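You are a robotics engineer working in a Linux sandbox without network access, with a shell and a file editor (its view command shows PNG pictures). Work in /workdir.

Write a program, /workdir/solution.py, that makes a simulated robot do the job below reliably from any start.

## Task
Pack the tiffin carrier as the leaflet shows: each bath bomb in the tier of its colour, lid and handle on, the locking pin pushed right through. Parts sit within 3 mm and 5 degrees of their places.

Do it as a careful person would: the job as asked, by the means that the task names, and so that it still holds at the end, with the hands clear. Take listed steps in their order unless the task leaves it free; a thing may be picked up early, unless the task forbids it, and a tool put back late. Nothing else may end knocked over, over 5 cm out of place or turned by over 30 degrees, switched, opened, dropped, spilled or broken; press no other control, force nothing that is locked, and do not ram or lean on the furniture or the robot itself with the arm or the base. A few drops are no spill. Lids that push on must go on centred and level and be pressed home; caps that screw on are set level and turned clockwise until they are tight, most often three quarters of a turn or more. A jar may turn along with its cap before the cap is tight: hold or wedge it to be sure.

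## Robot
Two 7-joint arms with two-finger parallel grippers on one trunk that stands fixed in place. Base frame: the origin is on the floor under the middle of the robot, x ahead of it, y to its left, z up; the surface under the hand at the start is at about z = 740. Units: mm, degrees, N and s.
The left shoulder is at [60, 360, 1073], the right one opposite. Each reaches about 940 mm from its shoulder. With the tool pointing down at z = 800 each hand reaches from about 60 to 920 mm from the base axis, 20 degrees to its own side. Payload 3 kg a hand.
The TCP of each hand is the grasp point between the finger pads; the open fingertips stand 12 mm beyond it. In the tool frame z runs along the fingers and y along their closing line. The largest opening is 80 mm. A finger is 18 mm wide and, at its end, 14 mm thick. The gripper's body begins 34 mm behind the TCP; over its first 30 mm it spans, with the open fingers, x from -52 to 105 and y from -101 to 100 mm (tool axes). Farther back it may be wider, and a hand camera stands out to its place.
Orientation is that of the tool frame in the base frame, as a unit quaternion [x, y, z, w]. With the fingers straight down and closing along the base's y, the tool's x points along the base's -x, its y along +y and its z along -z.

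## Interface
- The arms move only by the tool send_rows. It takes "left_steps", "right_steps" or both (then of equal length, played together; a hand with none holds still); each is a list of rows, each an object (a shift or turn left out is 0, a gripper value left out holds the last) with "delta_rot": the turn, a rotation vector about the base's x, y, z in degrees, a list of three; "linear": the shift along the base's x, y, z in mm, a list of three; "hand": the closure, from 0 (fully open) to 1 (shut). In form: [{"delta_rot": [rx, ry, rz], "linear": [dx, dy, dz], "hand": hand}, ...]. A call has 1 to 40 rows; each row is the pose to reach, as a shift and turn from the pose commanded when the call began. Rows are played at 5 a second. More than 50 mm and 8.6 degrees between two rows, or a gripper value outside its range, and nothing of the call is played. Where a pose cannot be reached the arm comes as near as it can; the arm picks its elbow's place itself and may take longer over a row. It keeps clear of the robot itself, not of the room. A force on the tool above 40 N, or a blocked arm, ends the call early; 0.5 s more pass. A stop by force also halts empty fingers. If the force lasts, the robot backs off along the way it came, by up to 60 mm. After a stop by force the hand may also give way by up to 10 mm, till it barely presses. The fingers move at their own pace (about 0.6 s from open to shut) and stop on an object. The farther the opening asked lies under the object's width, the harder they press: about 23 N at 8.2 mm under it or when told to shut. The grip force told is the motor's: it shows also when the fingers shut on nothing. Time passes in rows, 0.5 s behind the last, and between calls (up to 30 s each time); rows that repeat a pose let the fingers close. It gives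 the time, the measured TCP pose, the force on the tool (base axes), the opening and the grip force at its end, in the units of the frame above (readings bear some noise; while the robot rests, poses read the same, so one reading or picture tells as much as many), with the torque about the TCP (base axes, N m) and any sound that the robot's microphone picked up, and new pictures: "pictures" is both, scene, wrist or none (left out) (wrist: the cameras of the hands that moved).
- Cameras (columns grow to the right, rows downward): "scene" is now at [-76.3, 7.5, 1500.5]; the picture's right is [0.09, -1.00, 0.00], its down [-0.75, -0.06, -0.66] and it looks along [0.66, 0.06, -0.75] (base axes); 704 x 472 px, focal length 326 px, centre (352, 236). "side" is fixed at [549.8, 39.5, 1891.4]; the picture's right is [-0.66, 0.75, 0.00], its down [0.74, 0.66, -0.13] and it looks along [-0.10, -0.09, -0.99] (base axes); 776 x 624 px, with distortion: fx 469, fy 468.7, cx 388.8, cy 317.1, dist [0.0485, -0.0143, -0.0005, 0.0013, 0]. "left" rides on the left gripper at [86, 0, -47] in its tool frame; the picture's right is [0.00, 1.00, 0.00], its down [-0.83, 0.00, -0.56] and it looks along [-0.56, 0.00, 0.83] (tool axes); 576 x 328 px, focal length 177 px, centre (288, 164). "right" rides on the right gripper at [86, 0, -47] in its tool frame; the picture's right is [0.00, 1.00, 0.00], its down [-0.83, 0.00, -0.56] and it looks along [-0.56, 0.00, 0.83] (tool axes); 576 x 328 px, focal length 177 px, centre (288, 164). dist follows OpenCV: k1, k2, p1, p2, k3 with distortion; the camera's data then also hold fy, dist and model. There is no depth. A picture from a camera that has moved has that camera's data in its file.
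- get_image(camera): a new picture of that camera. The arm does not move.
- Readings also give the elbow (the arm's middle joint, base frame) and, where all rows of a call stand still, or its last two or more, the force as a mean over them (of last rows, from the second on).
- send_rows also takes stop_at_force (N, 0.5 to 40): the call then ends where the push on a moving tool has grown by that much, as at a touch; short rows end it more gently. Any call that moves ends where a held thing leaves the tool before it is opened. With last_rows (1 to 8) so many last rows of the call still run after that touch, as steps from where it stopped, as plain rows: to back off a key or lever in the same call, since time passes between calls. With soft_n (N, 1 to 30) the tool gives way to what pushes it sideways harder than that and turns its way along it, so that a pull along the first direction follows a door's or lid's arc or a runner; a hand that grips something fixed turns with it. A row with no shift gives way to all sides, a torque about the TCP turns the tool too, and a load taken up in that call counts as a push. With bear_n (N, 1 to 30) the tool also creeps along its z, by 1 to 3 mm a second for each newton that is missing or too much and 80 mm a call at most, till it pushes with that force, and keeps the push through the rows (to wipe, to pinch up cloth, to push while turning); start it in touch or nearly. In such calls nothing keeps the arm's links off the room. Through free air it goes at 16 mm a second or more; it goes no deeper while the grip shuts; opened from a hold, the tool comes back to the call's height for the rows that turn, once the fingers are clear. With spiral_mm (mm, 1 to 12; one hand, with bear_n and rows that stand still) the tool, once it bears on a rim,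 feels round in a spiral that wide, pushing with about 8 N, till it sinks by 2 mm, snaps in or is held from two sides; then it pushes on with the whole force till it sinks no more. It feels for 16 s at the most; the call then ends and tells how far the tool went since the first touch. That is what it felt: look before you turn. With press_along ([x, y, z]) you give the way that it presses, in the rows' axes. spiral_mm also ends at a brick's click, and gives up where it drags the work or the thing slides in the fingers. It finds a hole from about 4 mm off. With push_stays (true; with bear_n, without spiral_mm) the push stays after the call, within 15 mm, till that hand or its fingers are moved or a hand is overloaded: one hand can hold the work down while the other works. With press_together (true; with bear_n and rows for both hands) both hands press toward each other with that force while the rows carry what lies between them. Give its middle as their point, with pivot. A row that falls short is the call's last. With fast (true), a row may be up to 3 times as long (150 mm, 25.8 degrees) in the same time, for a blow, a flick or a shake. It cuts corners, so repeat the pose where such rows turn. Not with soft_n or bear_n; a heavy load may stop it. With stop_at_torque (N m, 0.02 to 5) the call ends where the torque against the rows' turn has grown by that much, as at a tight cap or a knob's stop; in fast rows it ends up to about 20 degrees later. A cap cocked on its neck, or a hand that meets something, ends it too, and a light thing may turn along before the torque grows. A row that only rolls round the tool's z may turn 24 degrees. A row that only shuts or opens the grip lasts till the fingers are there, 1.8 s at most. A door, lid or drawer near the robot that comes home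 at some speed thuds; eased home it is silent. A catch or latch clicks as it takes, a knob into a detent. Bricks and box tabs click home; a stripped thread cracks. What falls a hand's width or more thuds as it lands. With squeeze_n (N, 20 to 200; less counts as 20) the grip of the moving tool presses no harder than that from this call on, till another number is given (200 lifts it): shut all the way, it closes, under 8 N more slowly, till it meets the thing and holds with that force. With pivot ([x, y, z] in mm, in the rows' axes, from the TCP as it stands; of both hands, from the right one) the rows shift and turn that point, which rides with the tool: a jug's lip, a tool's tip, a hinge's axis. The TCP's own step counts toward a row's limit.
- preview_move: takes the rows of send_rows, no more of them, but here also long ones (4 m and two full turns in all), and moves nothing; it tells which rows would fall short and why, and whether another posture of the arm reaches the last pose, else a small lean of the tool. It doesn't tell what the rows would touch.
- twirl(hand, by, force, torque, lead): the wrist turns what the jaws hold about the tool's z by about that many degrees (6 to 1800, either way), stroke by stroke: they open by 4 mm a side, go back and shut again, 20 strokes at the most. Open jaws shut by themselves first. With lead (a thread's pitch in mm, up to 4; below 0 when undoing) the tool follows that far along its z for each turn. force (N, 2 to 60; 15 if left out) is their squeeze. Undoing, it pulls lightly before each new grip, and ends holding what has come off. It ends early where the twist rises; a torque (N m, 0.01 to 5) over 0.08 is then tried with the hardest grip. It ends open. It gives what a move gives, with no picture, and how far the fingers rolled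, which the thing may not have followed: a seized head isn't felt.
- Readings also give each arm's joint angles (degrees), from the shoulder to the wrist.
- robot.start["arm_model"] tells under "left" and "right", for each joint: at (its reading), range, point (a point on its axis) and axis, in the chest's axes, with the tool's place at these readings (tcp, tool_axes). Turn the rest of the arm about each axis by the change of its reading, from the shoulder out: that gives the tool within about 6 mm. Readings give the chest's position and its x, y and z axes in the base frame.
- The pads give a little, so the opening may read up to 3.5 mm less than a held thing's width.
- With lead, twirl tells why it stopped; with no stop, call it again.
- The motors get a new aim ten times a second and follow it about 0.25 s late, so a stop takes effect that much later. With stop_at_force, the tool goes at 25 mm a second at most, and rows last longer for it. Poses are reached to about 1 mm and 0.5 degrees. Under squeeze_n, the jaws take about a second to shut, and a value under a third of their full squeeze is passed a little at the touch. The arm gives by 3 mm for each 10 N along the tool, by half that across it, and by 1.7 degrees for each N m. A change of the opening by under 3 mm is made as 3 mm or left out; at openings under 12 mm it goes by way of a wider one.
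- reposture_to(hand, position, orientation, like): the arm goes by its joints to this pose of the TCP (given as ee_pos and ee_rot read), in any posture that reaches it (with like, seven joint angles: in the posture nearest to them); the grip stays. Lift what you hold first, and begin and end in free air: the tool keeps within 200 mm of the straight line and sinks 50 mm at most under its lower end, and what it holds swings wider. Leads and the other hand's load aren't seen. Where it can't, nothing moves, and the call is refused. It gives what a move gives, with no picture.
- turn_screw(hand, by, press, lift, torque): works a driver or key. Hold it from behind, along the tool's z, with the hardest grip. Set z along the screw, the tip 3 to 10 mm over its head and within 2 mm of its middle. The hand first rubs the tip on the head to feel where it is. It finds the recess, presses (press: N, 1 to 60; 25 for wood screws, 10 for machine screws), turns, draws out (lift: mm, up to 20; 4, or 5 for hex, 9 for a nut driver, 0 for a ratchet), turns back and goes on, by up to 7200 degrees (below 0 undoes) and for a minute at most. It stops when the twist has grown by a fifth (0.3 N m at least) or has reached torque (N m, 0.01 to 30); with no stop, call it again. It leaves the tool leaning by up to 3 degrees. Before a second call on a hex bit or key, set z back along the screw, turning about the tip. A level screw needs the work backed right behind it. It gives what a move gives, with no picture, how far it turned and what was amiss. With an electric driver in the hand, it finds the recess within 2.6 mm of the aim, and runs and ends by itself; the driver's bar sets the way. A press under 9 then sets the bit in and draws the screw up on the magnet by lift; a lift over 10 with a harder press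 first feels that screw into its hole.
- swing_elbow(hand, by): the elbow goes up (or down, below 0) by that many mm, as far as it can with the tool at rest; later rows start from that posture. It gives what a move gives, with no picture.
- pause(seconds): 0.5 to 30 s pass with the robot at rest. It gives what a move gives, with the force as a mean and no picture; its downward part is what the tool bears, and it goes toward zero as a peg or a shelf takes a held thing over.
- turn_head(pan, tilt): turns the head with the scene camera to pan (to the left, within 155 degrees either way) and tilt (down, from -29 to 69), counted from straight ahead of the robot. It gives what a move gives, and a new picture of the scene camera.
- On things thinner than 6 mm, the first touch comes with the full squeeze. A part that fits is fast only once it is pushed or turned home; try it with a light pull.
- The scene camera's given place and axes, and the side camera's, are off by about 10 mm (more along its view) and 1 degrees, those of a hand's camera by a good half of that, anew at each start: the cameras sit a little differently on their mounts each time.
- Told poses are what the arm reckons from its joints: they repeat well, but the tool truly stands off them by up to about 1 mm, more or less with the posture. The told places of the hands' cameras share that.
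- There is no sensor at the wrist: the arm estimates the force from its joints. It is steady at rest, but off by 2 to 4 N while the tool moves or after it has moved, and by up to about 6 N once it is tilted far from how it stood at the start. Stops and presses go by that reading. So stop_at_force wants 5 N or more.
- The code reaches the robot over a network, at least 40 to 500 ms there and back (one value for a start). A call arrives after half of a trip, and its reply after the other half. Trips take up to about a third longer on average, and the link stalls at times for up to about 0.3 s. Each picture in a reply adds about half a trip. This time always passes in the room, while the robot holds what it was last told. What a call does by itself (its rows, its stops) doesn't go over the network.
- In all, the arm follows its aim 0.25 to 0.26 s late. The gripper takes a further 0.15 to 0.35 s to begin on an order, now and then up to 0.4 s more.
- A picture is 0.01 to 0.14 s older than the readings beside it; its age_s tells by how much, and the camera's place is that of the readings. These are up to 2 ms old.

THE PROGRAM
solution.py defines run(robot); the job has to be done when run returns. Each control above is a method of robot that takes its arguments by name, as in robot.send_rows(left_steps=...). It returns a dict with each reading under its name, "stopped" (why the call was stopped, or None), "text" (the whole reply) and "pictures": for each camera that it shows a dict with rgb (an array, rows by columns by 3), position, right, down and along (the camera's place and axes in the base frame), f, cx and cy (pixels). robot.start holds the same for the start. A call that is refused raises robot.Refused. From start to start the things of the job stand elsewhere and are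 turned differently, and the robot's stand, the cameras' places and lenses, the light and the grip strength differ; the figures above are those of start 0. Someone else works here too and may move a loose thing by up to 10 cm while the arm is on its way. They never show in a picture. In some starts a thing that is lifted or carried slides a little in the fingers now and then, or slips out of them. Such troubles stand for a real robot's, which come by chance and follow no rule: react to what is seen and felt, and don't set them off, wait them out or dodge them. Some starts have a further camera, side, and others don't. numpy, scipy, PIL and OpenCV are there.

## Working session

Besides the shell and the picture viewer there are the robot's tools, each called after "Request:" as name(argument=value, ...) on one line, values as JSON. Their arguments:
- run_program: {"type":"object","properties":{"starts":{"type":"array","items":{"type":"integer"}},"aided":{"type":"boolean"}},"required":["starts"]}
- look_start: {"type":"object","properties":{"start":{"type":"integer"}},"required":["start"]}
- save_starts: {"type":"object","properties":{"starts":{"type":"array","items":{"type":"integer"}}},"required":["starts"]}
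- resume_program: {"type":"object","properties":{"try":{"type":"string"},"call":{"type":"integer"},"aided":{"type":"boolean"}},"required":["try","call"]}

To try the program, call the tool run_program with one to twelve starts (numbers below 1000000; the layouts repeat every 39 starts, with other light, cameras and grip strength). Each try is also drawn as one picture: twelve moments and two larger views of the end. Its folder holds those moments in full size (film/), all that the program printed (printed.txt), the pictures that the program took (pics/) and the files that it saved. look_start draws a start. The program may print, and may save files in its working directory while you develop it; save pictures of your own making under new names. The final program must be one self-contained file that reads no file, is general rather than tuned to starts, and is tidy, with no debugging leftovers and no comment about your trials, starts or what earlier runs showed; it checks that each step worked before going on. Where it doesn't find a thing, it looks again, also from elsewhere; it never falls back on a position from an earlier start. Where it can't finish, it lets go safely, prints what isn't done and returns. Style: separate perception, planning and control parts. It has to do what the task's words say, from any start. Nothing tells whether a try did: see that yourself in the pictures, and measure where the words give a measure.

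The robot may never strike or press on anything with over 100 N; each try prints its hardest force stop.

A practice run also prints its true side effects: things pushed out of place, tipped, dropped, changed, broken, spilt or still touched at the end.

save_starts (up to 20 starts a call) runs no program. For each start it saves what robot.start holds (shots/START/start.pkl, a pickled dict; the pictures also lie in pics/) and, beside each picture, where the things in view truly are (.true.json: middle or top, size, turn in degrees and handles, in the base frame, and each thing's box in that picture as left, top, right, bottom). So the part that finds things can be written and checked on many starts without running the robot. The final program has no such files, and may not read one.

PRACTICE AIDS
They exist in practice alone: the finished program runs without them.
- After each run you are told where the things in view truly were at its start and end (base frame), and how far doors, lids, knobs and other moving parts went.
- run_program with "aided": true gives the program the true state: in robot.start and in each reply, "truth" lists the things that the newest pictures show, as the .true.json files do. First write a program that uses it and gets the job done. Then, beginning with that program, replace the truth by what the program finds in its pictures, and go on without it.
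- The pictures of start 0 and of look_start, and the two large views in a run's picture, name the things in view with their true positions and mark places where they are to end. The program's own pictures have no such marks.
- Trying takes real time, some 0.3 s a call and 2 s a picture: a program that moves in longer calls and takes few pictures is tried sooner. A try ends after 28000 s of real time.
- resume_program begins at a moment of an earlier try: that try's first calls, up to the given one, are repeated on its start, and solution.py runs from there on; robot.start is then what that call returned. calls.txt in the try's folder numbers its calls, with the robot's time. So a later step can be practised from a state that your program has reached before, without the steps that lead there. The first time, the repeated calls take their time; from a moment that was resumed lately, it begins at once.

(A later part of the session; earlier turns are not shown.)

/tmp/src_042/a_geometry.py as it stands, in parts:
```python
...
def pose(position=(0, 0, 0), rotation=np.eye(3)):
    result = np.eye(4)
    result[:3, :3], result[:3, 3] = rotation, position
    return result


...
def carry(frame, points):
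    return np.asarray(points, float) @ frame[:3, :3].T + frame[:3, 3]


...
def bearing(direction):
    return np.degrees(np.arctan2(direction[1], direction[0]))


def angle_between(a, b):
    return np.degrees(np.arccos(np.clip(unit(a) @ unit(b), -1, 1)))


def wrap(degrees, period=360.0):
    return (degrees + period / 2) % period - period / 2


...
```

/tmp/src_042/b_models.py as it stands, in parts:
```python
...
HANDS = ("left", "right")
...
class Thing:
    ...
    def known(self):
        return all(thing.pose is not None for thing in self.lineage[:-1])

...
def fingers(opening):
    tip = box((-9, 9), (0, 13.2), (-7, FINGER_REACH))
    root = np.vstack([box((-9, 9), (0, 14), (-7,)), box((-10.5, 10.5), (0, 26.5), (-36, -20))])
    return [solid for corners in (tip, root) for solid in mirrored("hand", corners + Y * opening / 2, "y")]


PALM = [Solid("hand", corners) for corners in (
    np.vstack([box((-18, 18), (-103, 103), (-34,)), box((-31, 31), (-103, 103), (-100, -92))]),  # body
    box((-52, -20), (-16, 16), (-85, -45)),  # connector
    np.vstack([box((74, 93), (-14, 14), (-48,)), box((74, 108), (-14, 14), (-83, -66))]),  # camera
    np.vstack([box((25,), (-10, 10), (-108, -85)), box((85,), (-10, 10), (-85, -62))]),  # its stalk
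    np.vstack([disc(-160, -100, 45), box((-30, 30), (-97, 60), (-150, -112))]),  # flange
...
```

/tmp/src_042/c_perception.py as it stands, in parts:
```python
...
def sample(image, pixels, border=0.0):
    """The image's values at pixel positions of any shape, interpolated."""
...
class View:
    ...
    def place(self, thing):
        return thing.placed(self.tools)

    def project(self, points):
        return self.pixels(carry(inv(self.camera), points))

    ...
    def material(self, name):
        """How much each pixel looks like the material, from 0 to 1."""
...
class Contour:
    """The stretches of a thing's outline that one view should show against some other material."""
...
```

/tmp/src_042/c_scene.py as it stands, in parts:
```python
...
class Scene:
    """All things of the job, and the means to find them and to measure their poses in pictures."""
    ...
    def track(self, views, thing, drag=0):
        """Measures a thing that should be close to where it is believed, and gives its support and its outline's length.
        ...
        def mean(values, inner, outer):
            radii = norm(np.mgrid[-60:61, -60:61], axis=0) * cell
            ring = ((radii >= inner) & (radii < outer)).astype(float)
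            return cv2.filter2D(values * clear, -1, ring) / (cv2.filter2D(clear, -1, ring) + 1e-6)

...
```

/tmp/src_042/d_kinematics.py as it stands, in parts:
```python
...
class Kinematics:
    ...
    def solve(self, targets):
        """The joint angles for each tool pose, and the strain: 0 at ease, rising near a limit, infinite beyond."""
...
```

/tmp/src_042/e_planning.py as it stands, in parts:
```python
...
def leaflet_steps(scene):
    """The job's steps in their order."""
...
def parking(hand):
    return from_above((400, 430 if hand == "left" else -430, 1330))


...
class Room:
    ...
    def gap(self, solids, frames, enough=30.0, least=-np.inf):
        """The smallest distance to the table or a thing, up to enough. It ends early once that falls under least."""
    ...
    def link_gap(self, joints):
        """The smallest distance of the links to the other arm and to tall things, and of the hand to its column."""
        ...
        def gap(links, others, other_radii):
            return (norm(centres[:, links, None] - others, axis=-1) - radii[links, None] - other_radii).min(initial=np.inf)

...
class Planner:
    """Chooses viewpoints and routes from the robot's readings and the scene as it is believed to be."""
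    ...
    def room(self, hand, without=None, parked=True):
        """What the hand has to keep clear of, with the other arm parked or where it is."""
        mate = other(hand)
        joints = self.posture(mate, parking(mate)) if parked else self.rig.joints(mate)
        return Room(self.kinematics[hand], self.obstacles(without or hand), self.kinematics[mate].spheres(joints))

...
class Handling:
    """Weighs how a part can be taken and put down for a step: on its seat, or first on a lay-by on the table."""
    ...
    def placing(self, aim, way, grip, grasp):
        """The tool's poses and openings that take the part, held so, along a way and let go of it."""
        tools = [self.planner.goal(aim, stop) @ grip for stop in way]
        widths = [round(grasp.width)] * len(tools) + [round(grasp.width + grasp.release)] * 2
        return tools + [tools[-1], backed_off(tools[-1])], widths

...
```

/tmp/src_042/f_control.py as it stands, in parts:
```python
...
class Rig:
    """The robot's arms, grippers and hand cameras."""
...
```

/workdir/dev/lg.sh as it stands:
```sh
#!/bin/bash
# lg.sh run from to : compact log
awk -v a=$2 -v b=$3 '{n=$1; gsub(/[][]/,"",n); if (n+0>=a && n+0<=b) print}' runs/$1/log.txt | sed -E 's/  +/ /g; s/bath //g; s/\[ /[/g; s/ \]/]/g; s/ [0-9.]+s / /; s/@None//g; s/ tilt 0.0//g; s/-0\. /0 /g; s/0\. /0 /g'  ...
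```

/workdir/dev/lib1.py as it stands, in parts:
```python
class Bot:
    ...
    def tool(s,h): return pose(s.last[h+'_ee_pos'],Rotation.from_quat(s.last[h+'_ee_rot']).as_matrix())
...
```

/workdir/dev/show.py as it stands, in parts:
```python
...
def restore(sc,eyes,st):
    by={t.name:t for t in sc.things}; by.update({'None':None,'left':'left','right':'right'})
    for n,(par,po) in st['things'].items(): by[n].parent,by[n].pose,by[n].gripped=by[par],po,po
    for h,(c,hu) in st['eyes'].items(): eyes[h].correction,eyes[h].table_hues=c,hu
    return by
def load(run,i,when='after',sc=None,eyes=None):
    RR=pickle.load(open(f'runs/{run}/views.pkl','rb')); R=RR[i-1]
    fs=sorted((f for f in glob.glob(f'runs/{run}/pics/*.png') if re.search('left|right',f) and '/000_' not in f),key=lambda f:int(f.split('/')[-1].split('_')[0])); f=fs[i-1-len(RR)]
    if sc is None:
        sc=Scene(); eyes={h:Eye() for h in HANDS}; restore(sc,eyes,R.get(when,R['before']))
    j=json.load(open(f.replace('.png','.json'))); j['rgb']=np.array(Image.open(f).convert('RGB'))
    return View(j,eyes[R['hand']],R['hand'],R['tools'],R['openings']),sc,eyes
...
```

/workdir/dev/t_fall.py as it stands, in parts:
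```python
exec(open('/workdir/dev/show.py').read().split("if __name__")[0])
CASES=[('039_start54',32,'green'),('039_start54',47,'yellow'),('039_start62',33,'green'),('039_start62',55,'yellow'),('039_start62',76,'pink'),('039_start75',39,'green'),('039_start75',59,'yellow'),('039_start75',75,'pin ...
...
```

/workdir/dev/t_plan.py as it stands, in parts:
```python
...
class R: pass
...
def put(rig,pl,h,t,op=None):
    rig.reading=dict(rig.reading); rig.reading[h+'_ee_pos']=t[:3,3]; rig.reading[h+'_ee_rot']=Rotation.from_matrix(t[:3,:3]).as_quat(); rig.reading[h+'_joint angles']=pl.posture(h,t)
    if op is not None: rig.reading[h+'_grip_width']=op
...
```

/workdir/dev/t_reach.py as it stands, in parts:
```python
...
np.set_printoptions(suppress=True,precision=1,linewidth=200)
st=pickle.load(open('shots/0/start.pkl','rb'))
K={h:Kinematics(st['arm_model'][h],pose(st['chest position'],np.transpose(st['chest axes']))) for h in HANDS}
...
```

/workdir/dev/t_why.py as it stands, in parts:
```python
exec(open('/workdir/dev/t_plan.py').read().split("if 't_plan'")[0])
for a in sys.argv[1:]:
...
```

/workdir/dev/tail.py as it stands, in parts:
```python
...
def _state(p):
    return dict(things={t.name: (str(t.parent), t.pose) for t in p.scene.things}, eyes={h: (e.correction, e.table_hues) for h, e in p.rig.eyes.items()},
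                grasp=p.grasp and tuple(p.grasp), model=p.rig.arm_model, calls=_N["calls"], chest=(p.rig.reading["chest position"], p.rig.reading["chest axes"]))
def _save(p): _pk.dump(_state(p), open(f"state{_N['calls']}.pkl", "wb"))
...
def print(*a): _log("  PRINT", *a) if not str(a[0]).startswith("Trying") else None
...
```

```bash
cd /workdir && cat dev/t_plan.py; cat dev/show.py | head -60
```

```text
exec(open('/workdir/dev/common.py').read())
class R: pass
def from_truth(sc,s,flip=0):
    T=truth(s)
    for t in sc.things:
        tr=T.get(t.name)
        if tr is None: continue
        yaw=tr['yaw']+(180 if t is sc.pin else 0); rot=spin(Z,yaw)
        if t is sc.handle and tr['tilt']>45: rot=rot@spin(Z,180*flip)@spin(X,92.5)
        if t is sc.pin: rot=rot@spin(Y,tr['tilt'])
        mid=(t.corners.min(0)+t.corners.max(0))/2
        t.pose=pose(np.array(tr['centre'])-carry(rot,mid))@rot
        if not t.perches: t.pose[2,3]=TABLE
        else: t.pose[2,3]+=max(0,TABLE-carry(t.pose,t.corners)[:,2].min())
def setup(s,flip=0):
    r=R(); r.start=pickle.load(open(f'shots/{s}/start.pkl','rb')); rig=Rig(r); sc=Scene(); from_truth(sc,s,flip); return rig,sc,Planner(rig,sc)
def short(t): return t.name[0]+t.name.split()[-1][:3]
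def put(rig,pl,h,t,op=None):
    rig.reading=dict(rig.reading); rig.reading[h+'_ee_pos']=t[:3,3]; rig.reading[h+'_ee_rot']=Rotation.from_matrix(t[:3,:3]).as_quat(); rig.reading[h+'_joint angles']=pl.posture(h,t)
    if op is not None: rig.reading[h+'_grip_width']=op
def plan_all(rig,sc,pl,only=None):
    o=[]
    for st in leaflet_steps(sc):
        t0=time.time(); tag=''
        if only is None or only(st):
          for k in range(3):
            for h in HANDS: put(rig,pl,h,parking(h),60)
            c=pl.taking(st,[])
            if not c: tag+=' **NONE**'; break
            part,h,g=c; t=part.placed(rig.tools)@g.tool; put(rig,pl,h,parking(h),g.opening)
            if not pl.route(h,backed_off(t)): tag+=' **NOROUTE0**'
            put(rig,pl,h,shift(z=LIFT)@t,g.width)
            part.parent,part.pose=h,inv(g.tool); d=pl.putting(st,g)
            if not d: tag+=' **NOPUT**'; break
            end=pl.goal(d[0],d[1][0])@g.tool; legs=pl.route(h,end)
            if not legs: tag+=' **NOROUTE**'
            else:
                P=[p for l in legs for p in l]; hs=np.array([carry(p@part.pose,part.corners)[:,2].min()-TABLE for p in P]); gap=pl.room(h).gap(hand_solids(g.width)+[Solid('',carry(part.pose,part.corners))],max(legs,key=len))
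                if hs.max()>max(90,hs[-1]+25) or gap<12: tag+=f' h{hs.max():.0f}/g{gap:.0f}'
            put(rig,pl,h,end)
            if part is sc.pin and d[0] is st:
                w=pl.watch_post(*d)
                if w is None: tag+=' **NOWATCH**'
                else:
                    tag+=f' w{abs((w@CAMERA)[:3,2]@end[:3,1]):.1f}/{norm((w@CAMERA)[:3,3]-carry(part.placed(rig.tools),X*90)):.0f}'
                    if not pl.route(other(h),w): tag+='**NOWROUTE**'
            part.parent,part.pose=d[0].target,shift(z=-d[0].drop)@d[1][-1]
            if d[0] is st: tag+=f' {h[0]}{g.cost:.0f}'*int('via' in tag or g.cost>3.5); break
            tag+=f' via({short(part)},{h[0]}{g.cost:.0f})'
        dt=time.time()-t0
        if tag or dt>20: o.append(short(st.part)+tag+(f" {dt:.0f}s" if dt>20 else ''))
        st.part.parent,st.part.pose=st.target,shift(z=-st.drop)@st.ways[0][-1]
    return ' | '.join(o)
def disturb(sc,rng,t):
    others=KDTree(np.vstack([carry(x.pose,x.cloud)[::5,:2] for x in sc.known() if x is not t]))
    for _ in range(100):
        a=rng.uniform(0,6.28); d=rng.uniform(50,100); P=shift(d*np.cos(a),d*np.sin(a))@t.pose@spin(Z,rng.uniform(-20,20))
        if t.perches: P=shift(*P[:2,3],TABLE)@spin(Z,bearing(P[:,0]))@t.stances[0]
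        if others.query(carry(P,t.cloud)[::5,:2])[0].min()>15 and P[0,3]>290: t.pose=P; return
if 't_plan' in sys.argv[0]:
  for a in sys.argv[1:]:
    if 'r' in a:
        n=int(a[1:]); rng=np.random.default_rng(n); rig,sc,pl=setup(n%39); t=sc.frame if n%3==0 else sc.parts[rng.integers(12)]; disturb(sc,rng,t)
        r=plan_all(rig,sc,pl,lambda st: t in st[:2] or t is sc.frame)
        if r: print(a,t,t.placed(rig.tools)[:2,3].round() if t is sc.frame else '',r,flush=True)
    else:
        r=plan_all(*setup(int(a.strip('f')),'f' in a))
        if r: print(a,r,flush=True)
# show.py run index[:thing,thing] ... [opts sc=2 cols=3 when=after full=1 raw=1]
exec(open('/workdir/dev/common.py').read())
def restore(sc,eyes,st):
    by={t.name:t for t in sc.things}; by.update({'None':None,'left':'left','right':'right'})
    for n,(par,po) in st['things'].items(): by[n].parent,by[n].pose,by[n].gripped=by[par],po,po
    for h,(c,hu) in st['eyes'].items(): eyes[h].correction,eyes[h].table_hues=c,hu
    return by
def load(run,i,when='after',sc=None,eyes=None):
    RR=pickle.load(open(f'runs/{run}/views.pkl','rb')); R=RR[i-1]
    fs=sorted((f for f in glob.glob(f'runs/{run}/pics/*.png') if re.search('left|right',f) and '/000_' not in f),key=lambda f:int(f.split('/')[-1].split('_')[0])); f=fs[i-1-len(RR)]
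    if sc is None:
        sc=Scene(); eyes={h:Eye() for h in HANDS}; restore(sc,eyes,R.get(when,R['before']))
    j=json.load(open(f.replace('.png','.json'))); j['rgb']=np.array(Image.open(f).convert('RGB'))
    return View(j,eyes[R['hand']],R['hand'],R['tools'],R['openings']),sc,eyes
def named(sc,n): return [t for t in sc.things if all(w in t.name for w in n.split('_'))][0]
if __name__=='__main__' and 'show' in sys.argv[0]:
    o=dict(a.split('=') for a in sys.argv[2:] if '=' in a); ims=[]
    for a in sys.argv[2:]:
        if '=' in a: continue
        i,*n=a.split(':'); v,sc,_=load(sys.argv[1],int(i),o.get('when','after'))
        th=[named(sc,x) for x in n[0].split(',')] if n else sc.known()
        if 'raw' in o: th=[]
        im=overlay(v,sc,th,sc=float(o.get('sc',2)),full=not n or 'full' in o,gain=float(o.get('gain',1.3)))
        if 'box' in o: im=im.crop([float(x)*float(o.get('sc',2)) for x in o['box'].split(',')])
        ImageDraw.Draw(im).text((2,2),i,fill=(255,255,0)); ims.append(im)
    sheet(ims,int(o.get('cols',3)))
```

View /workdir/runs/042_start104/film.png

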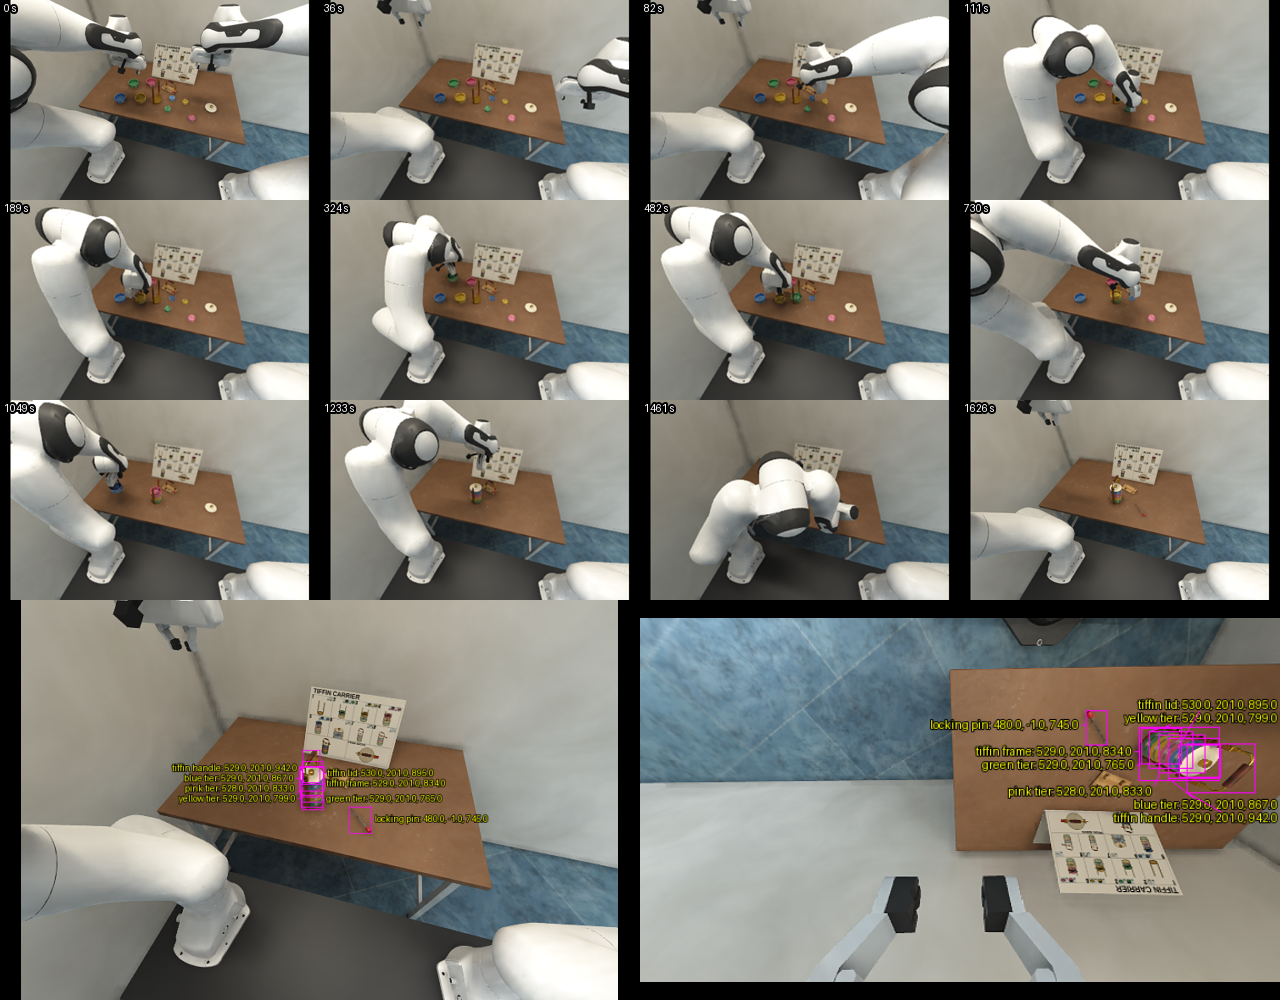

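```bash
cd /workdir && cat dev/common.py | head -20; cat > dev/t_pin.py <<'EOF'
exec(open('/workdir/dev/t_plan.py').read().split("if 't_plan'")[0])
exec(open('/workdir/dev/show.py').read().split("if __name__")[0].split('\n',2)[2])
def from_state(run,k):
    st=pickle.load(open(f'runs/{run}/state{k}.pkl','rb')); r=R(); r.start=dict(pickle.load(open('shots/0/start.pkl','rb')),arm_model=st['model']); r.start['chest position'],r.start['chest axes']=st['chest']
    rig=Rig(r); sc=Scene(); restore(sc,rig.eyes,st); pl=Planner(rig,sc)
    for h in HANDS: put(rig,pl,h,parking(h),60)
    return rig,sc,pl,st
if 't_pin' in sys.argv[0]:
    rig,sc,pl,st=from_state('042_start104',372)
    step=leaflet_steps(sc)[-1]; H=Handling(pl,step,sc.pin)
    for h in HANDS:
      for gi in (0,1,2,3):
        g=sc.pin.grasps[gi]
        print(h,'grasp',gi,g.tool[:3,3],round(angle_between(g.tool[:3,2],-Z)))
        for w,way in enumerate(step.ways):
            tools,ops=H.placing(step,way,g.tool,g); J,S=pl.kinematics[h].solve(tools); room=H.rooms[h]
            if gi in(0,): print('  way',w,tools[0][:3,3].round(),'strain',S[[0,3,5,-1]],'J0',J[0].round(),'gaps',min(room.gap(fingers(o),[t]) for t,o in zip(tools,ops)).__round__(),min(room.gap(PALM,[t]) for t in tools).__round__(),min(room.link_gap(j) for j in J).__round__())
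    print(pl.kinematics['left'].ranges)
EOF
python dev/t_pin.py
```

```text
import sys,glob,json,pickle,time,os,re
os.environ.setdefault('OMP_NUM_THREADS','1'); os.environ.setdefault('OPENBLAS_NUM_THREADS','1')
for f in sorted(glob.glob('/workdir/src/[a-f]_*.py')): exec(compile(open(f).read(),f,'exec'))
from PIL import Image, ImageDraw
cv2.setNumThreads(1)
np.set_printoptions(suppress=True,linewidth=200,precision=2)
MOUNT0=pose((85.8,0,-47.7),np.array([[0,1,0],[-0.8263,0,-0.5632],[-0.5632,0,0.8263]]).T)
def LV(f,eyes,opening=80):
    j=json.load(open(f.replace('.png','.json'))); j['rgb']=np.array(Image.open(f).convert('RGB')); h='left' if 'left' in f else 'right'
    v=View(j,eyes[h],h,{},{h:opening}); v.tools[h]=v.told@inv(MOUNT0); v.name=f; return v
def truth(s):
    T={}
    for f in glob.glob(f'/workdir/shots/{s%39}/pics/*.true.json'):
        for t in json.load(open(f))['things']: T[t['name'].replace('tiffin ','')]=t
    return T
def summary(thing,placed):
    c=carry(placed,(thing.corners.min(0)+thing.corners.max(0))/2); return c,bearing(placed[:,0]),angle_between(placed[:3,2],Z)
def overlay(v,scene,things,sc=3,pad=12,gain=1.4,full=False):
    cs=[Contour(v,t,scene.known()) for t in things if t.known]; cs=[c for c in cs if len(c)]
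    im=cv2.resize(np.clip(v.rgb*gain,0,255).astype(np.uint8),None,fx=sc,fy=sc,interpolation=cv2.INTER_CUBIC); A=[]
left grasp 0 [-15.61   0.     0.  ] 40
  way 0 [327. 234. 916.] strain [  inf   inf   inf 12.43] J0 [  44.  -11.   11.  189.   46.  -37. -179.] gaps 1 22 10
  way 1 [327. 234. 916.] strain [inf inf inf inf] J0 [  24.   -9.   -0.  193.   -2.  -45. -158.] gaps 1 22 -12
  way 2 [327. 234. 916.] strain [ inf  inf  inf 4.44] J0 [ -10.  -46.   56.  190.  -26.  -10. -123.] gaps 1 22 -10
  way 3 [327. 234. 916.] strain [inf inf inf inf] J0 [  97.  -46.  -87.  192.   17.  -52. -200.] gaps 1 21 -78
  way 4 [327. 234. 916.] strain [ inf 6.92  inf 3.01] J0 [ 28. -32.  11. 180. -85.  35. -86.] gaps 1 21 47
  way 5 [327. 234. 916.] strain [inf inf inf inf] J0 [ 82. -76. -94. 191.  28. -45. 131.] gaps 1 22 -65
  way 6 [327. 234. 916.] strain [10.33  4.89  3.24  2.02] J0 [ 43. -23.   8. 176. -79.  55. -90.] gaps 1 22 90
  way 7 [733. 169. 916.] strain [ inf 2.28 0.   0.  ] J0 [ 14.  72.   2.  25.   2. 123.   6.] gaps 1 22 84
  way 8 [733. 169. 916.] strain [ inf 6.54 0.   0.  ] J0 [ 19.  72.  -3.  25.  -4. 124.  13.] gaps 1 22 80
  way 9 [733. 169. 916.] strain [ inf 1.09 0.   0.  ] J0 [ 10.  73.   6.  25.   9. 122.  -1.] gaps 1 22 88
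  way 10 [733. 169. 916.] strain [ inf  inf 0.   0.07] J0 [ 23.  73.  -8.  25.  -9. 126.  20.] gaps 1 21 77
  way 11 [733. 169. 916.] strain [ inf 0.97 0.   0.  ] J0 [  5.  74.  11.  25.  15. 122.  -8.] gaps 1 21 93
  way 12 [733. 169. 916.] strain [ inf  inf 0.   3.69] J0 [ 27.  75. -13.  25. -14. 129.  26.] gaps 1 22 73
  way 13 [733. 169. 916.] strain [ inf 1.71 0.   0.  ] J0 [  1.  76.  16.  25.  20. 123. -14.] gaps 1 23 80
left grasp 1 [-18.61   0.     0.  ] 40
left grasp 2 [-15.85   0.     0.  ] 45
left grasp 3 [-18.85   0.     0.  ] 45
right grasp 0 [-15.61   0.     0.  ] 40
  way 0 [327. 234. 916.] strain [0. 0. 0. 0.] J0 [ 84.  29. -12. 107. -46.  50. -65.] gaps 1 22 -31
  way 1 [327. 234. 916.] strain [0. 0. 0. 0.] J0 [ 85.  35. -11.  96. -39.  65. -79.] gaps 1 22 -34
  way 2 [327. 234. 916.] strain [0.16 0.17 0.09 0.15] J0 [ 84.  25. -14. 114. -60.  37. -45.] gaps 1 22 -11
  way 3 [327. 234. 916.] strain [0. 0. 0. 0.] J0 [ 85.  42. -11.  84. -36.  81. -92.] gaps 1 21 -55
  way 4 [327. 234. 916.] strain [1.68 1.97 1.98 1.99] J0 [ 81.  24. -13. 117. -82.  30. -17.] gaps 1 21 19
  way 5 [327. 234. 916.] strain [0.   0.   0.   2.95] J0 [  86.   52.  -11.   69.  -35.   97. -104.] gaps 1 22 -71
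  way 6 [327. 234. 916.] strain [inf inf inf inf] J0 [  76.   23.   -7.  118. -108.   31.   14.] gaps 1 22 52
  way 7 [733. 169. 916.] strain [inf inf inf inf] J0 [ 29.  73.  11.  25.  11. 108.  42.] gaps 1 22 98
  way 8 [733. 169. 916.] strain [inf inf inf inf] J0 [ 26.  74.  15.  25.  15. 101.  34.] gaps 1 22 108
  way 9 [733. 169. 916.] strain [inf inf inf inf] J0 [ 32.  72.   8.  25.   7. 114.  50.] gaps 1 22 84
  way 10 [733. 169. 916.] strain [ inf  inf 7.27  inf] J0 [23. 77. 20. 25. 20. 96. 25.] gaps 1 21 123
  way 11 [733. 169. 916.] strain [inf inf inf inf] J0 [ 34.  71.   5.  25.   4. 119.  58.] gaps 1 21 70
  way 12 [733. 169. 916.] strain [ inf  inf 0.04 0.77] J0 [20. 79. 37. 26. 14. 89. 20.] gaps 1 22 103
  way 13 [733. 169. 916.] strain [inf inf inf inf] J0 [ 36.  71.   2.  25.   2. 124.  65.] gaps 1 23 56
right grasp 1 [-18.61   0.     0.  ] 40
right grasp 2 [-15.85   0.     0.  ] 45
right grasp 3 [-18.85   0.     0.  ] 45
[[-164.  164.]
 [ -99.   99.]
 [-164.  164.]
 [   6.  174.]
 [-164.  164.]
 [ -33.  179.]
 [-209.  119.]]
```

```bash
cd /workdir && grep -c "fell short" runs/0[34]*/log.txt | grep -v ":0" | tr '\n' ' '; echo; for x in "94 96 104" "102 183 190" "98 297 304" "104 164 171"; do set -- $x; echo "== $1"; dev/lg.sh 042_start$1 $2 $3 'slide True\|route\|cpu\|elbow\|left \[\|grip\|reposture' 190; done
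```

```text
runs/031_start17/log.txt:12 runs/031_start18/log.txt:22 runs/040_start12/log.txt:1 runs/040_start2/log.txt:2 runs/042_start104/log.txt:19 
== 94
[96] pic [29] green tier@left slip [-0.9 0 0.2 0.3 -0.1 -0.2] sup 0.91/145 ERR [0.5 -1. 0.] -0.1 T1
[101] align [0 0 201.7]
[102] pic [30] frame [548.1 10.9 740.] yaw 10.2 sup 0.77/73 ERR [0.1 -0.1 -0.1] 0.2
[102] pic [30] green tier@left slip [-2.6 0.8 5.6 5.3 -0.2 -1.8] sup 0.85/141 ERR [-0.8 -0.9 -0.8] -0.4 T6
[102] TROUBLE the green tier isn't over its place
== 102
[183] pic [53] yellow tier@right slip [-1. -0.2 1.4 0.3 -0.5 -1.8] sup 0.66/116 ERR [0 0.1 -1.4] 0.1 T1
[183] ADVANCE yellow tier right []
[188] go right [399. 32. 986.] [0.5 0.2] [54 1 -5 130 0 49 -73] dq 5.0
[188] align [0 0 201.7]
[189] pic [54] frame [364.1 8.4 740.] yaw 124.8 sup 0.71/117 ERR [0.1 -0.6 -0.1] 0.8
[189] pic [54] yellow tier@right slip [-1. 0.6 6.4 5.2 -1.1 -1.1] sup 0.85/117 ERR [0 -0.7 -1.2] -0.2 T6
[189] TROUBLE the yellow tier isn't over its place
[190] ADVANCE yellow tier right []
== 98
[298] align [0 0 201.7]
[299] pic [84] frame [497.1 18.2 740.] yaw -87.9 sup 0.51/131 ERR [0.1 0.2 -0.2] 0.1
[299] pic [84] blue tier@left slip [-1.1 -0.2 1.1 -1.5 0.2 0.9] sup 0.57/151 ERR [-0.2 0.6 -0.8] 0.0 T1
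[301] pic [85] frame [497.1 18.2 740.] yaw -87.8 sup 0.56/133 ERR [0.1 0.2 -0.2] 0.2
[301] pic [85] blue tier@left slip [-1.1 0 1.1 -1.6 0.1 1.] sup 0.54/151 ERR [0.5 0.3 -0.4] -0.1
[302] align [0 0 170.2]
[303] FIND [86] frame 0.5632911392405063 ERR [0.6 1.4 -0.1] 0.5
[303] pic [86] frame [497.6 19.4 740.] yaw 92.5 sup 0.48/153 ERR [0.6 1.4 -0.1] 0.5
[303] pic [86] blue tier@left slip [-0.9 0.5 1.7 -0.7 0 0.5] sup 0.59/137 ERR [0.3 0.2 -1.1] 0.5
[303] TROUBLE the blue tier isn't over its place
== 104
[164] pic [48] frame [530.4 200.1 740.] yaw -11.9 sup 0.74/111 ERR [0.4 0.1 -0.1] 0.1
[164] pic [48] yellow tier@left slip [0.1 -1. 2.4 -2. -0.8 -1.3] sup 0.85/109 ERR [1.4 -1.3 -2.2] 0.6 T1
[166] pic [49] frame [530.3 200.1 740.] yaw -12.1 sup 0.83/108 ERR [0.3 0.1 -0.1] -0.1
[166] pic [49] yellow tier@left slip [0.1 -0.9 2.5 -2.1 -0.7 -1.2] sup 0.84/110 ERR [1.5 -0.7 -2.4] -0.1 T1
[167] STOPPED send_rows stopped in row 8 (left hand): the force on the tool changed by as much as was asked; the c
[167] slide False miss [-0.4 -0.7 -7. 0 -0.5 -0.] F [1.7 -1.1 -1.1]
[167] align [0 0 170.2]
[168] pic [50] frame [530.3 200.5 740.] yaw -12.1 sup 0.75/107 ERR [0.3 0.5 -0.1] -0.1
[168] pic [50] yellow tier@left slip [0.3 -0.2 2.7 -0.2 1.6 -1.3] sup 0.77/102 ERR [1.4 -1. -2.5] 0.9 T5
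[170] pic [51] frame [529.3 201.2 740.] yaw -9.7 sup 0.76/113 ERR [0.3 0.2 -0.1] 0.3
[170] pic [51] yellow tier@left slip [-0.7 0.1 1.8 1.6 8.3 -0.9] sup 0.83/97 ERR [1.2 0 -1.6] 0.1 T8
[170] TROUBLE the yellow tier isn't over its place
```

```bash
cd /workdir && dev/lg.sh 042_start115 135 215 'slide True\|route\|cpu\|elbow\|left \[\|grip\|reposture\| go ' 170; echo ...; dev/lg.sh 042_start115 215 420 'slide True\|route\|cpu\|elbow\|left \[\|grip\|reposture\| go \|pic \|align\| at ' 170
```

```text
[135] at [0.2 0.9 13.] ERR [0.3 0.6 0.] -0.4
[140] in_tier 42 yellow tier True [0 1.] ERR [0.4 -0.6 -0.8]
[140] ADVANCE yellow tier None []
[149] pic [43] yellow tier [437.8 257.6 740.] yaw 117.4 sup 0.86/116 ERR [0.8 -0.4 0.] 0.4
[149] in_tier 43 yellow tier True [0 1.] ERR [0.9 -0.8 -0.8]
[151] pic [43, 44] yellow tier [438.5 257.5 740.] yaw 117.4 sup 0.89/231 ERR [1.5 -0.5 0.] 0.4
[155] pic [45] yellow tier@right slip [0.1 -0.8 2.7 -0.1 -1.7 0.2] sup 0.64/110 ERR [-0.3 0.1 -1.7] -1.6 T1
[155] ADVANCE yellow tier right []
[160] align [0 0 201.7]
[161] pic [46] frame [592.3 128.5 740.] yaw -57.9 sup 0.73/115 ERR [0.3 0.5 -0.1] 0.1
[161] pic [46] yellow tier@right slip [-1.2 0.4 4.1 1.4 -1.5 0.5] sup 0.82/107 ERR [-1.9 1.6 -3.6] -1.7 T2
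[163] pic [47] frame [592.2 128.3 740.] yaw -57.7 sup 0.83/117 ERR [0.2 0.3 -0.1] 0.3
[163] pic [47] yellow tier@right slip [-1.6 0.4 3.5 1.6 -1.5 0.4] sup 0.78/104 ERR [-2. 1. -3.5] -1.6 T1
[164] align [0 0 170.2]
[165] pic [48] frame [591.9 127.6 740.] yaw -58.4 sup 0.79/116 ERR [-0.1 0.6 -0.1] -0.4
[165] pic [48] yellow tier@right slip [-1.3 -0.5 2. -2.4 2.3 -0.7] sup 0.75/95 ERR [-0.5 0.2 -2.3] -0.4 T7
[165] TROUBLE the yellow tier isn't over its place
[166] ADVANCE yellow tier right []
[170] align [0 0 201.7]
[171] pic [49] frame [592.4 128.3 740.] yaw -58.1 sup 0.80/127 ERR [0.4 0.3 -0.1] -0.1
[171] pic [49] yellow tier@right slip [-1.8 0.2 3.7 0.7 3.2 -0.3] sup 0.85/104 ERR [-1.2 1.9 -3.2] -0.9 T4
[173] pic [50] frame [592.4 128.4 740.] yaw -58.1 sup 0.80/127 ERR [0.4 0.4 -0.1] -0.1
[173] pic [50] yellow tier@right slip [-1.8 0.3 3. 1.1 3.4 0.1] sup 0.84/105 ERR [-1.5 1.2 -3.1] -2.3 T2
[174] align [0 0 170.2]
[175] pic [51] frame [591.6 127.6 740.] yaw -58.9 sup 0.77/137 ERR [-0.4 0.6 -0.1] -0.9 T1
[175] pic [51] yellow tier@right slip [-2.6 -0.2 2.7 -2.4 9.2 -0.1] sup 0.86/93 ERR [-1.3 1.1 -3.1] -1.2 T8
[175] TROUBLE the yellow tier isn't over its place
[176] ADVANCE yellow tier right []
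[181] align [500 0 775.]
[182] pic [52] yellow tier@right slip [-1.8 -0.3 2.6 -0.1 8.9 -0.5] sup 0.74/105 ERR [-1. 0.5 -2.6] -1.5 T4
[184] pic [53] yellow tier@right slip [-2.2 0 2.7 0.9 10.1 -0.6] sup 0.84/117 ERR [-0.8 -0.2 -2.7] -1.1 T2
[186] pic [54] yellow tier@right slip [-2.1 -0.1 3.3 0.5 9.2 -0.4] sup 0.86/107 ERR [-1. -0.5 -3.3] -1.2 T2
[189] pic [55] yellow tier [502.5 0.8 740.] yaw -178.4 sup 0.84/111 ERR [0.5 0.8 0.] 0.6
[190] in_tier 56 yellow tier True [1. 2.] ERR [0.7 0.8 -0.8]
[190] ADVANCE yellow tier None []
[193] pic [57] yellow tier [502.6 0.8 740.] yaw -178.8 sup 0.80/117 ERR [0.6 0.8 0.] 0.2
[193] in_tier 57 yellow tier True [1. 2.] ERR [0.7 0.8 -0.8]
[195] pic [57, 58] yellow tier [502.6 0.8 740.] yaw -178.8 sup 0.82/229 ERR [0.6 0.8 0.] 0.2
[199] pic [59] yellow tier@right slip [-0.5 -0.8 3.8 -1.1 -1. -0.7] sup 0.73/112 ERR [0 -0.4 -2.3] -0.4
[199] ADVANCE yellow tier right []
[202] align [0 0 201.7]
[203] pic [60] frame [592.5 127.9 740.] yaw -57.9 sup 0.79/111 ERR [0.5 -0.1 -0.1] 0.1
[203] pic [60] yellow tier@right slip [-1.1 0.2 3.4 0.3 -1.3 0.1] sup 0.76/105 ERR [-0.8 1.4 -2.8] -0.8 T2
[205] pic [61] frame [592.5 128. 740.] yaw -58.0 sup 0.82/117 ERR [0.5 0 -0.1] 0.0
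[205] pic [61] yellow tier@right slip [-1.2 0.2 4.2 0.5 -1.2 0.] sup 0.83/107 ERR [-0.8 1.3 -2.9] -0.8 T1
[206] align [0 0 170.2]
[207] pic [62] frame [592.4 127.3 740.] yaw -58.7 sup 0.71/114 ERR [0.4 0.3 -0.1] -0.7
[207] pic [62] yellow tier@right slip [-1. -0.6 1.9 -1.9 2.9 -0.4] sup 0.75/97 ERR [0.3 0.3 -1.3] -0.2 T7
[207] TROUBLE the yellow tier isn't over its place
[208] ADVANCE yellow tier right []
[212] align [500 0 775.]
[213] pic [63] yellow tier@right slip [-1.3 -0.5 3.2 0.5 3.9 -1.1] sup 0.82/109 ERR [-0.5 -0.1 -1.6] 0.5 T4
[215] pic [64] yellow tier@right slip [-1.6 -0.4 3.5 0.3 4.2 -1.1] sup 0.79/110 ERR [-0.8 -0.6 -1.5] -0.0 T2
...
[221] in_tier 67 yellow tier True [1.5 3.] ERR [0.9 1. -0.8]
[225] in_tier 68 yellow tier True [1.5 3.] ERR [1.2 0.8 -0.8]
[229] in_tier 69 yellow tier True [2. 3.] ERR [-0.1 0.2 -0.8]
[232] in_tier 70 yellow tier True [2.5 3.] ERR [-0.9 0.6 -0.8]
[232] ADVANCE yellow bomb yellow tier []
[235] in_tier 71 yellow tier True [1.5 2.5] ERR [-0.4 -0.1 -0.8]
[243] ADVANCE yellow bomb right []
[252] ADVANCE yellow bomb None []
[264] ADVANCE yellow bomb right []
[281] in_tier 85 yellow tier True [1. 1.] ERR [1. -0.2 -0.8]
[281] ADVANCE yellow tier None []
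[286] in_tier 86 yellow tier True [1. 1.5] ERR [0.7 0.6 -0.8]
[292] ADVANCE yellow tier right []
[301] TROUBLE the yellow tier isn't over its place
[302] ADVANCE yellow tier right []
[315] in_tier 96 yellow tier True [2. 2.] ERR [-0.1 0.9 -0.8]
[318] in_tier 97 yellow tier True [2. 2.] ERR [0.4 0.9 -0.8]
[321] in_tier 98 yellow tier True [2. 3.] ERR [-0.3 -0.8 -0.8]
[325] in_tier 99 yellow tier True [3. 2.5] ERR [-1.8 -0.1 -0.8]
[325] ADVANCE yellow bomb yellow tier []
[328] in_tier 100 yellow tier True [2. 1.5] ERR [-1.1 -0.2 -0.8]
[328] TROUBLE the yellow bomb has moved
[328] ADVANCE yellow tier None []
[334] in_tier 101 yellow tier True [2. 2.] ERR [0.5 1.1 -0.8]
[334] TROUBLE the yellow tier has moved
[334] ADVANCE yellow bomb yellow tier []
[340] in_tier 102 yellow tier True [1.5 1.5] ERR [-1. -0.3 -0.8]
[340] TROUBLE the yellow bomb has moved
[340] ADVANCE yellow tier None []
[349] in_tier 103 yellow tier True [2. 2.5] ERR [0.1 0.6 -0.8]
[349] TROUBLE the yellow tier has moved
[349] ADVANCE yellow bomb yellow tier []
[355] in_tier 104 yellow tier True [2. 1.5] ERR [-1. -0.5 -0.8]
[355] TROUBLE the yellow bomb has moved
[355] ADVANCE yellow tier None []
[361] in_tier 105 yellow tier True [2. 2.5] ERR [0.1 0.5 -0.8]
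[361] TROUBLE the yellow tier has moved
[361] ADVANCE yellow bomb yellow tier []
[367] in_tier 106 yellow tier True [2. 1.5] ERR [-1. -0.3 -0.8]
[367] TROUBLE the yellow bomb has moved
[367] ADVANCE yellow tier None []
[373] in_tier 107 yellow tier True [2. 2.5] ERR [0.2 0.7 -0.8]
[373] TROUBLE the yellow tier has moved
[373] ADVANCE yellow bomb yellow tier []
[380] in_tier 108 yellow tier True [2. 2.] ERR [-0.7 -0.5 -0.8]
[388] ADVANCE yellow bomb right []
[397] ADVANCE yellow bomb None []
[410] ADVANCE yellow bomb right []
```

```bash
cd /workdir && python dev/show.py 042_start115 45:yellow_tier,yellow_bomb 47:yellow_tier,yellow_bomb sc=5 cols=2 && cat dev/t_fit.py | head -40
```

```text
# t_fit.py runs : re-fit logged pictures of the lid / handle / pin deliveries; error against truth
exec(open('/workdir/dev/show.py').read().split("if __name__")[0])
def err(v,t,R):
    x=R['truth'].get(t.name)
    if not x: return np.full(3,np.nan)
    P=v.place(t); return carry(P,(t.corners.min(0)+t.corners.max(0))/2)-x['centre']
for run in sys.argv[2:]:
    RR=pickle.load(open(f'runs/{run}/views.pkl','rb')); out=[]
    for R in RR:
        held=[n for n,(p,_) in R['before']['things'].items() if p in HANDS]
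        if not held or sys.argv[1] not in held[0] or R['before']['things'][held[0]][0]!=R['hand']: continue
        v,sc,eyes=load(run,R['index'],'before'); t=sc.held(); rel=(inv(sc.frame.pose)@v.place(t))[:3,3]
        if norm(rel[:2])>8 or len(out)>=5: continue
        sf=sc.track([v],sc.frame); st=sc.track([v],t); Rf=sc.frame.pose[:3,:3]
        out.append(np.r_[(err(v,sc.frame,R)@Rf)[:2],err(v,t,R)@Rf,sf[0],st[0]])
    if out: o=np.array(out); print(run,len(o),'frame',np.nanmean(o[:,:2],0),'part',np.nanmean(o[:,2:5],0),'rel',np.nanmean(o[:,2:4]-o[:,:2],0),'sd',np.nanstd(o[:,2:4]-o[:,:2],0),'sup',o[:,5:].mean(0),o[:,5:].min(0))
```

View /workdir/dev/m0.png

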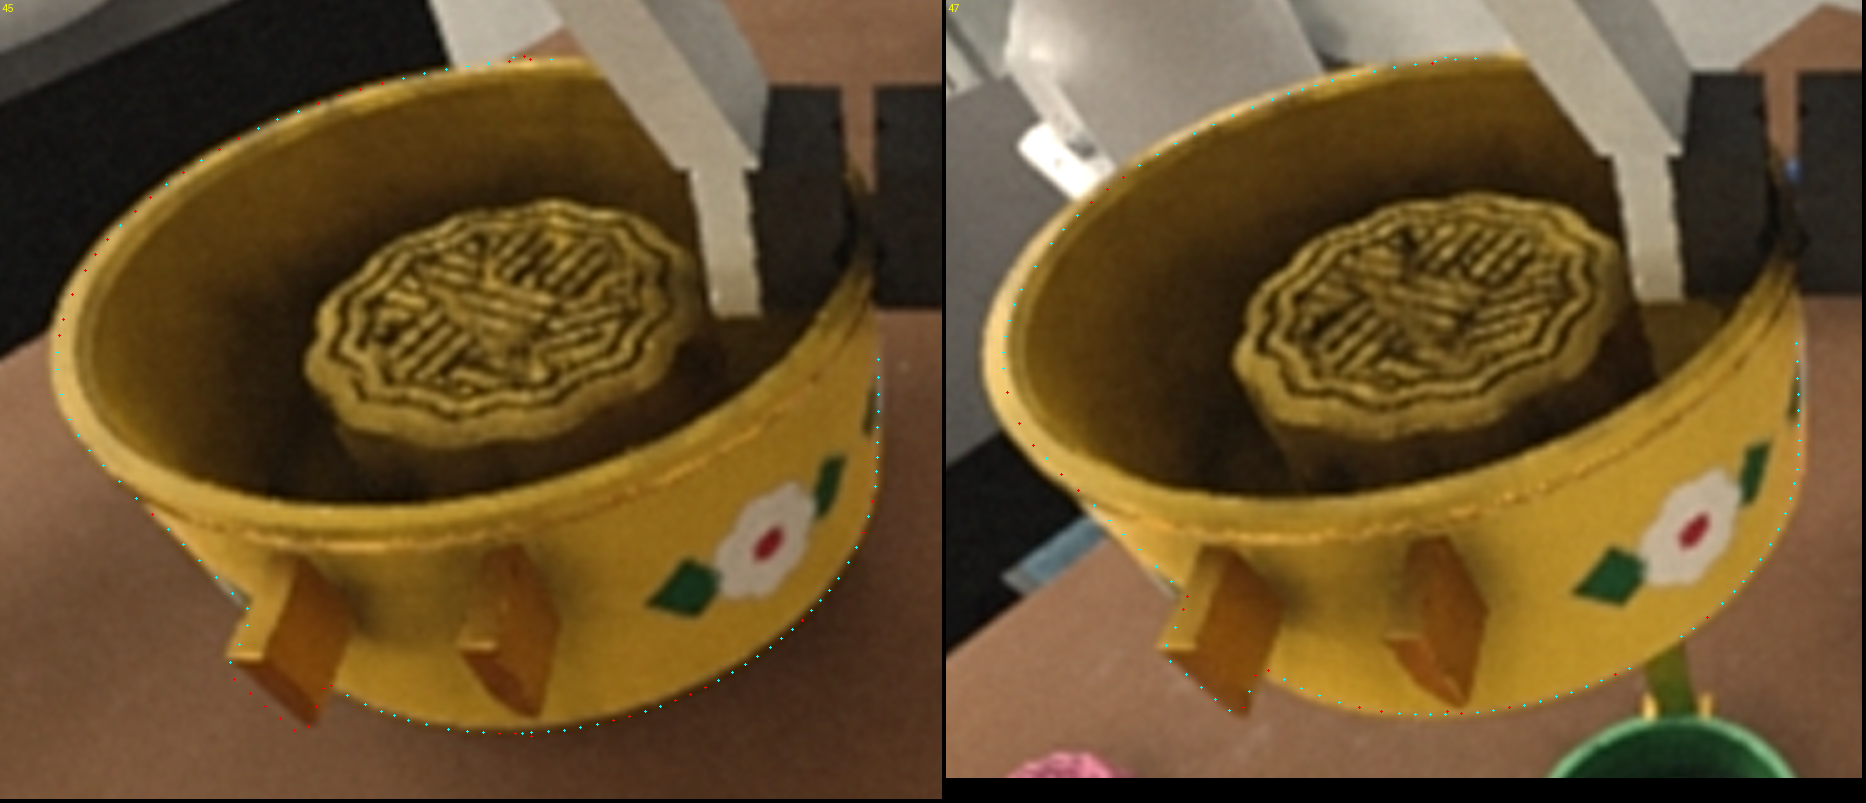

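```bash
cd /workdir && cat > dev/t_hand.py <<'EOF'
# t_hand.py runs : re-fit the logged pictures of tiers in the hand; error against truth in tool axes
exec(open('/workdir/dev/show.py').read().split("if __name__")[0])
if os.environ.get('PATCH'): exec(open(os.environ['PATCH']).read())
res={}
for d in sorted(sum((glob.glob(f'runs/{r}*/views.pkl') for r in sys.argv[1:]),[])):
    run=d.split('/')[1]; RR=pickle.load(open(d,'rb')); n=Counter()
    for R in RR:
        held=[k for k,(p,_) in R['before']['things'].items() if p in HANDS]
        if not held or 'tier' not in held[0] or R['before']['things'][held[0]][0]!=R['hand'] or held[0] not in R['truth']: continue
        n[held[0]]+=1
        if n[held[0]]>3: continue
        v,sc,eyes=load(run,R['index'],'before'); t=sc.held(); x=R['truth'][t.name]
        t.pose=t.gripped=inv(R['before']['grasp'][0]); share,length=sc.track([v],t); P=v.place(t)
        e=(carry(P,t.middle)-x['centre'])@v.tools[v.hand][:3,:3]; e[1]*=np.sign(t.pose[1,3])
        res.setdefault(t.name,{}).setdefault(run,[]).append(np.r_[e,wrap(bearing(P[:,0])-x['yaw'],180),angle_between(P[:3,2],Z)-x['tilt'],share])
for k,runs in res.items():
    M=np.array([np.mean(o,0) for o in runs.values()]); A=np.vstack(list(runs.values()))
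    print(k,len(M),'mean',M.mean(0),'rms',np.sqrt((A[:,:5]**2).mean(0)))
    for (run,o),m in zip(runs.items(),M):
        if norm(m[:2])>1.7 or abs(m[2])>2: print('     ',run,m)
EOF
time python dev/t_hand.py 037 042
```

```text
green tier 21 mean [-0.39  0.1   0.71  0.05 -0.11  0.85] rms [0.7  0.55 0.85 0.34 0.49]
yellow tier 21 mean [-0.21  0.19  1.22 -0.11 -0.23  0.84] rms [0.74 0.51 1.42 0.62 0.62]
      042_start115 [-1.68  0.59  3.17 -1.49 -0.36  0.78]
pink tier 21 mean [-0.14 -0.06  0.77  0.03  0.    0.76] rms [0.54 0.44 0.88 0.44 0.4 ]
blue tier 21 mean [ 0.05 -0.06  0.75 -0.01  0.01  0.72] rms [0.5  0.4  0.86 0.32 0.49]
real	1m8.852s
user	1m8.134s
sys	0m0.492s
```

```bash
cd /workdir && cat > /tmp/t1.py <<'EOF'
exec(open('/workdir/dev/show.py').read().split("if __name__")[0])
for run,i,row,c0,c1 in (('042_start115',47,None,0,0),('042_start104',48,None,0,0),('042_start102',53,None,0,0)):
    v,sc,eyes=load(run,i); t=sc.held(); c=Contour(v,t,sc.known()); px=v.project(carry(v.place(t),c.local))
    k=np.argmax(np.abs(px[:,0]-288)); th=np.median(v.eye.table_hues,0); print(run,'table',th)
    for s in range(-5,8):
        p=(px[k]+s*c.normals[k])[None]; print('  ',s,sample(v.rgb,p)[0].round(),sample(v.hue,p)[0]-th,sample(v.material('brass'),p))
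EOF
python /tmp/t1.py
```

```text
042_start115 table [0.32 0.34]
   -5 [92. 68. 19.] [-0.04  0.75] [1.]
   -4 [106.  83.  32.] [-0.08  0.6 ] [1.]
   -3 [109.  85.  32.] [-0.09  0.54] [1.]
   -2 [119.  95.  39.] [-0.11  0.43] [1.]
   -1 [155. 129.  70.] [-0.14  0.27] [0.78]
   0 [180. 151.  89.] [-0.15  0.19] [0.31]
   1 [186. 156.  92.] [-0.15  0.16] [0.11]
   2 [189. 158.  96.] [-0.15  0.13] [0.02]
   3 [179. 152. 100.] [-0.16  0.08] [0.]
   4 [124. 105.  70.] [-0.17  0.03] [0.]
   5 [78. 67. 49.] [-0.19 -0.06] [0.]
   6 [69. 64. 55.] [-0.23 -0.17] [0.]
   7 [68. 65. 58.] [-0.26 -0.24] [0.]
042_start104 table [0.34 0.33]
   -5 [150. 116.  47.] [-0.08  0.59] [1.]
   -4 [145. 110.  36.] [-0.07  0.67] [1.]
   -3 [156. 120.  41.] [-0.09  0.66] [1.]
   -2 [184. 147.  61.] [-0.11  0.55] [1.]
   -1 [185. 148.  58.] [-0.12  0.55] [1.]
   0 [186. 148.  59.] [-0.12  0.52] [1.]
   1 [190. 151.  69.] [-0.11  0.41] [1.]
   2 [177. 136.  72.] [-0.08  0.28] [0.83]
   3 [138.  96.  54.] [-0.02  0.18] [0.28]
   4 [143. 102.  71.] [-0.01  0.05] [0.]
   5 [142. 101.  73.] [-0.01 -0.01] [0.]
   6 [140. 100.  72.] [-0.01 -0.02] [0.]
   7 [142. 101.  72.] [-0.01 -0.01] [0.]
042_start102 table [0.29 0.32]
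   -5 [144. 123.  65.] [-0.13  0.31] [1.]
   -4 [160. 139.  77.] [-0.14  0.25] [0.86]
   -3 [166. 144.  82.] [-0.15  0.22] [0.57]
   -2 [170. 147.  89.] [-0.14  0.18] [0.23]
   -1 [158. 136.  83.] [-0.13  0.15] [0.04]
   0 [130. 108.  65.] [-0.1   0.15] [0.]
   1 [100.  78.  47.] [-0.05  0.14] [0.]
   2 [88. 65. 42.] [-0.01  0.08] [0.]
   3 [89. 66. 46.] [0.   0.02] [0.]
   4 [89. 65. 47.] [0.   0.01] [0.]
   5 [88. 65. 45.] [-0.    0.01] [0.]
   6 [88. 66. 47.] [-0.01  0.01] [0.]
   7 [87. 65. 45.] [-0.01  0.02] [0.]
```

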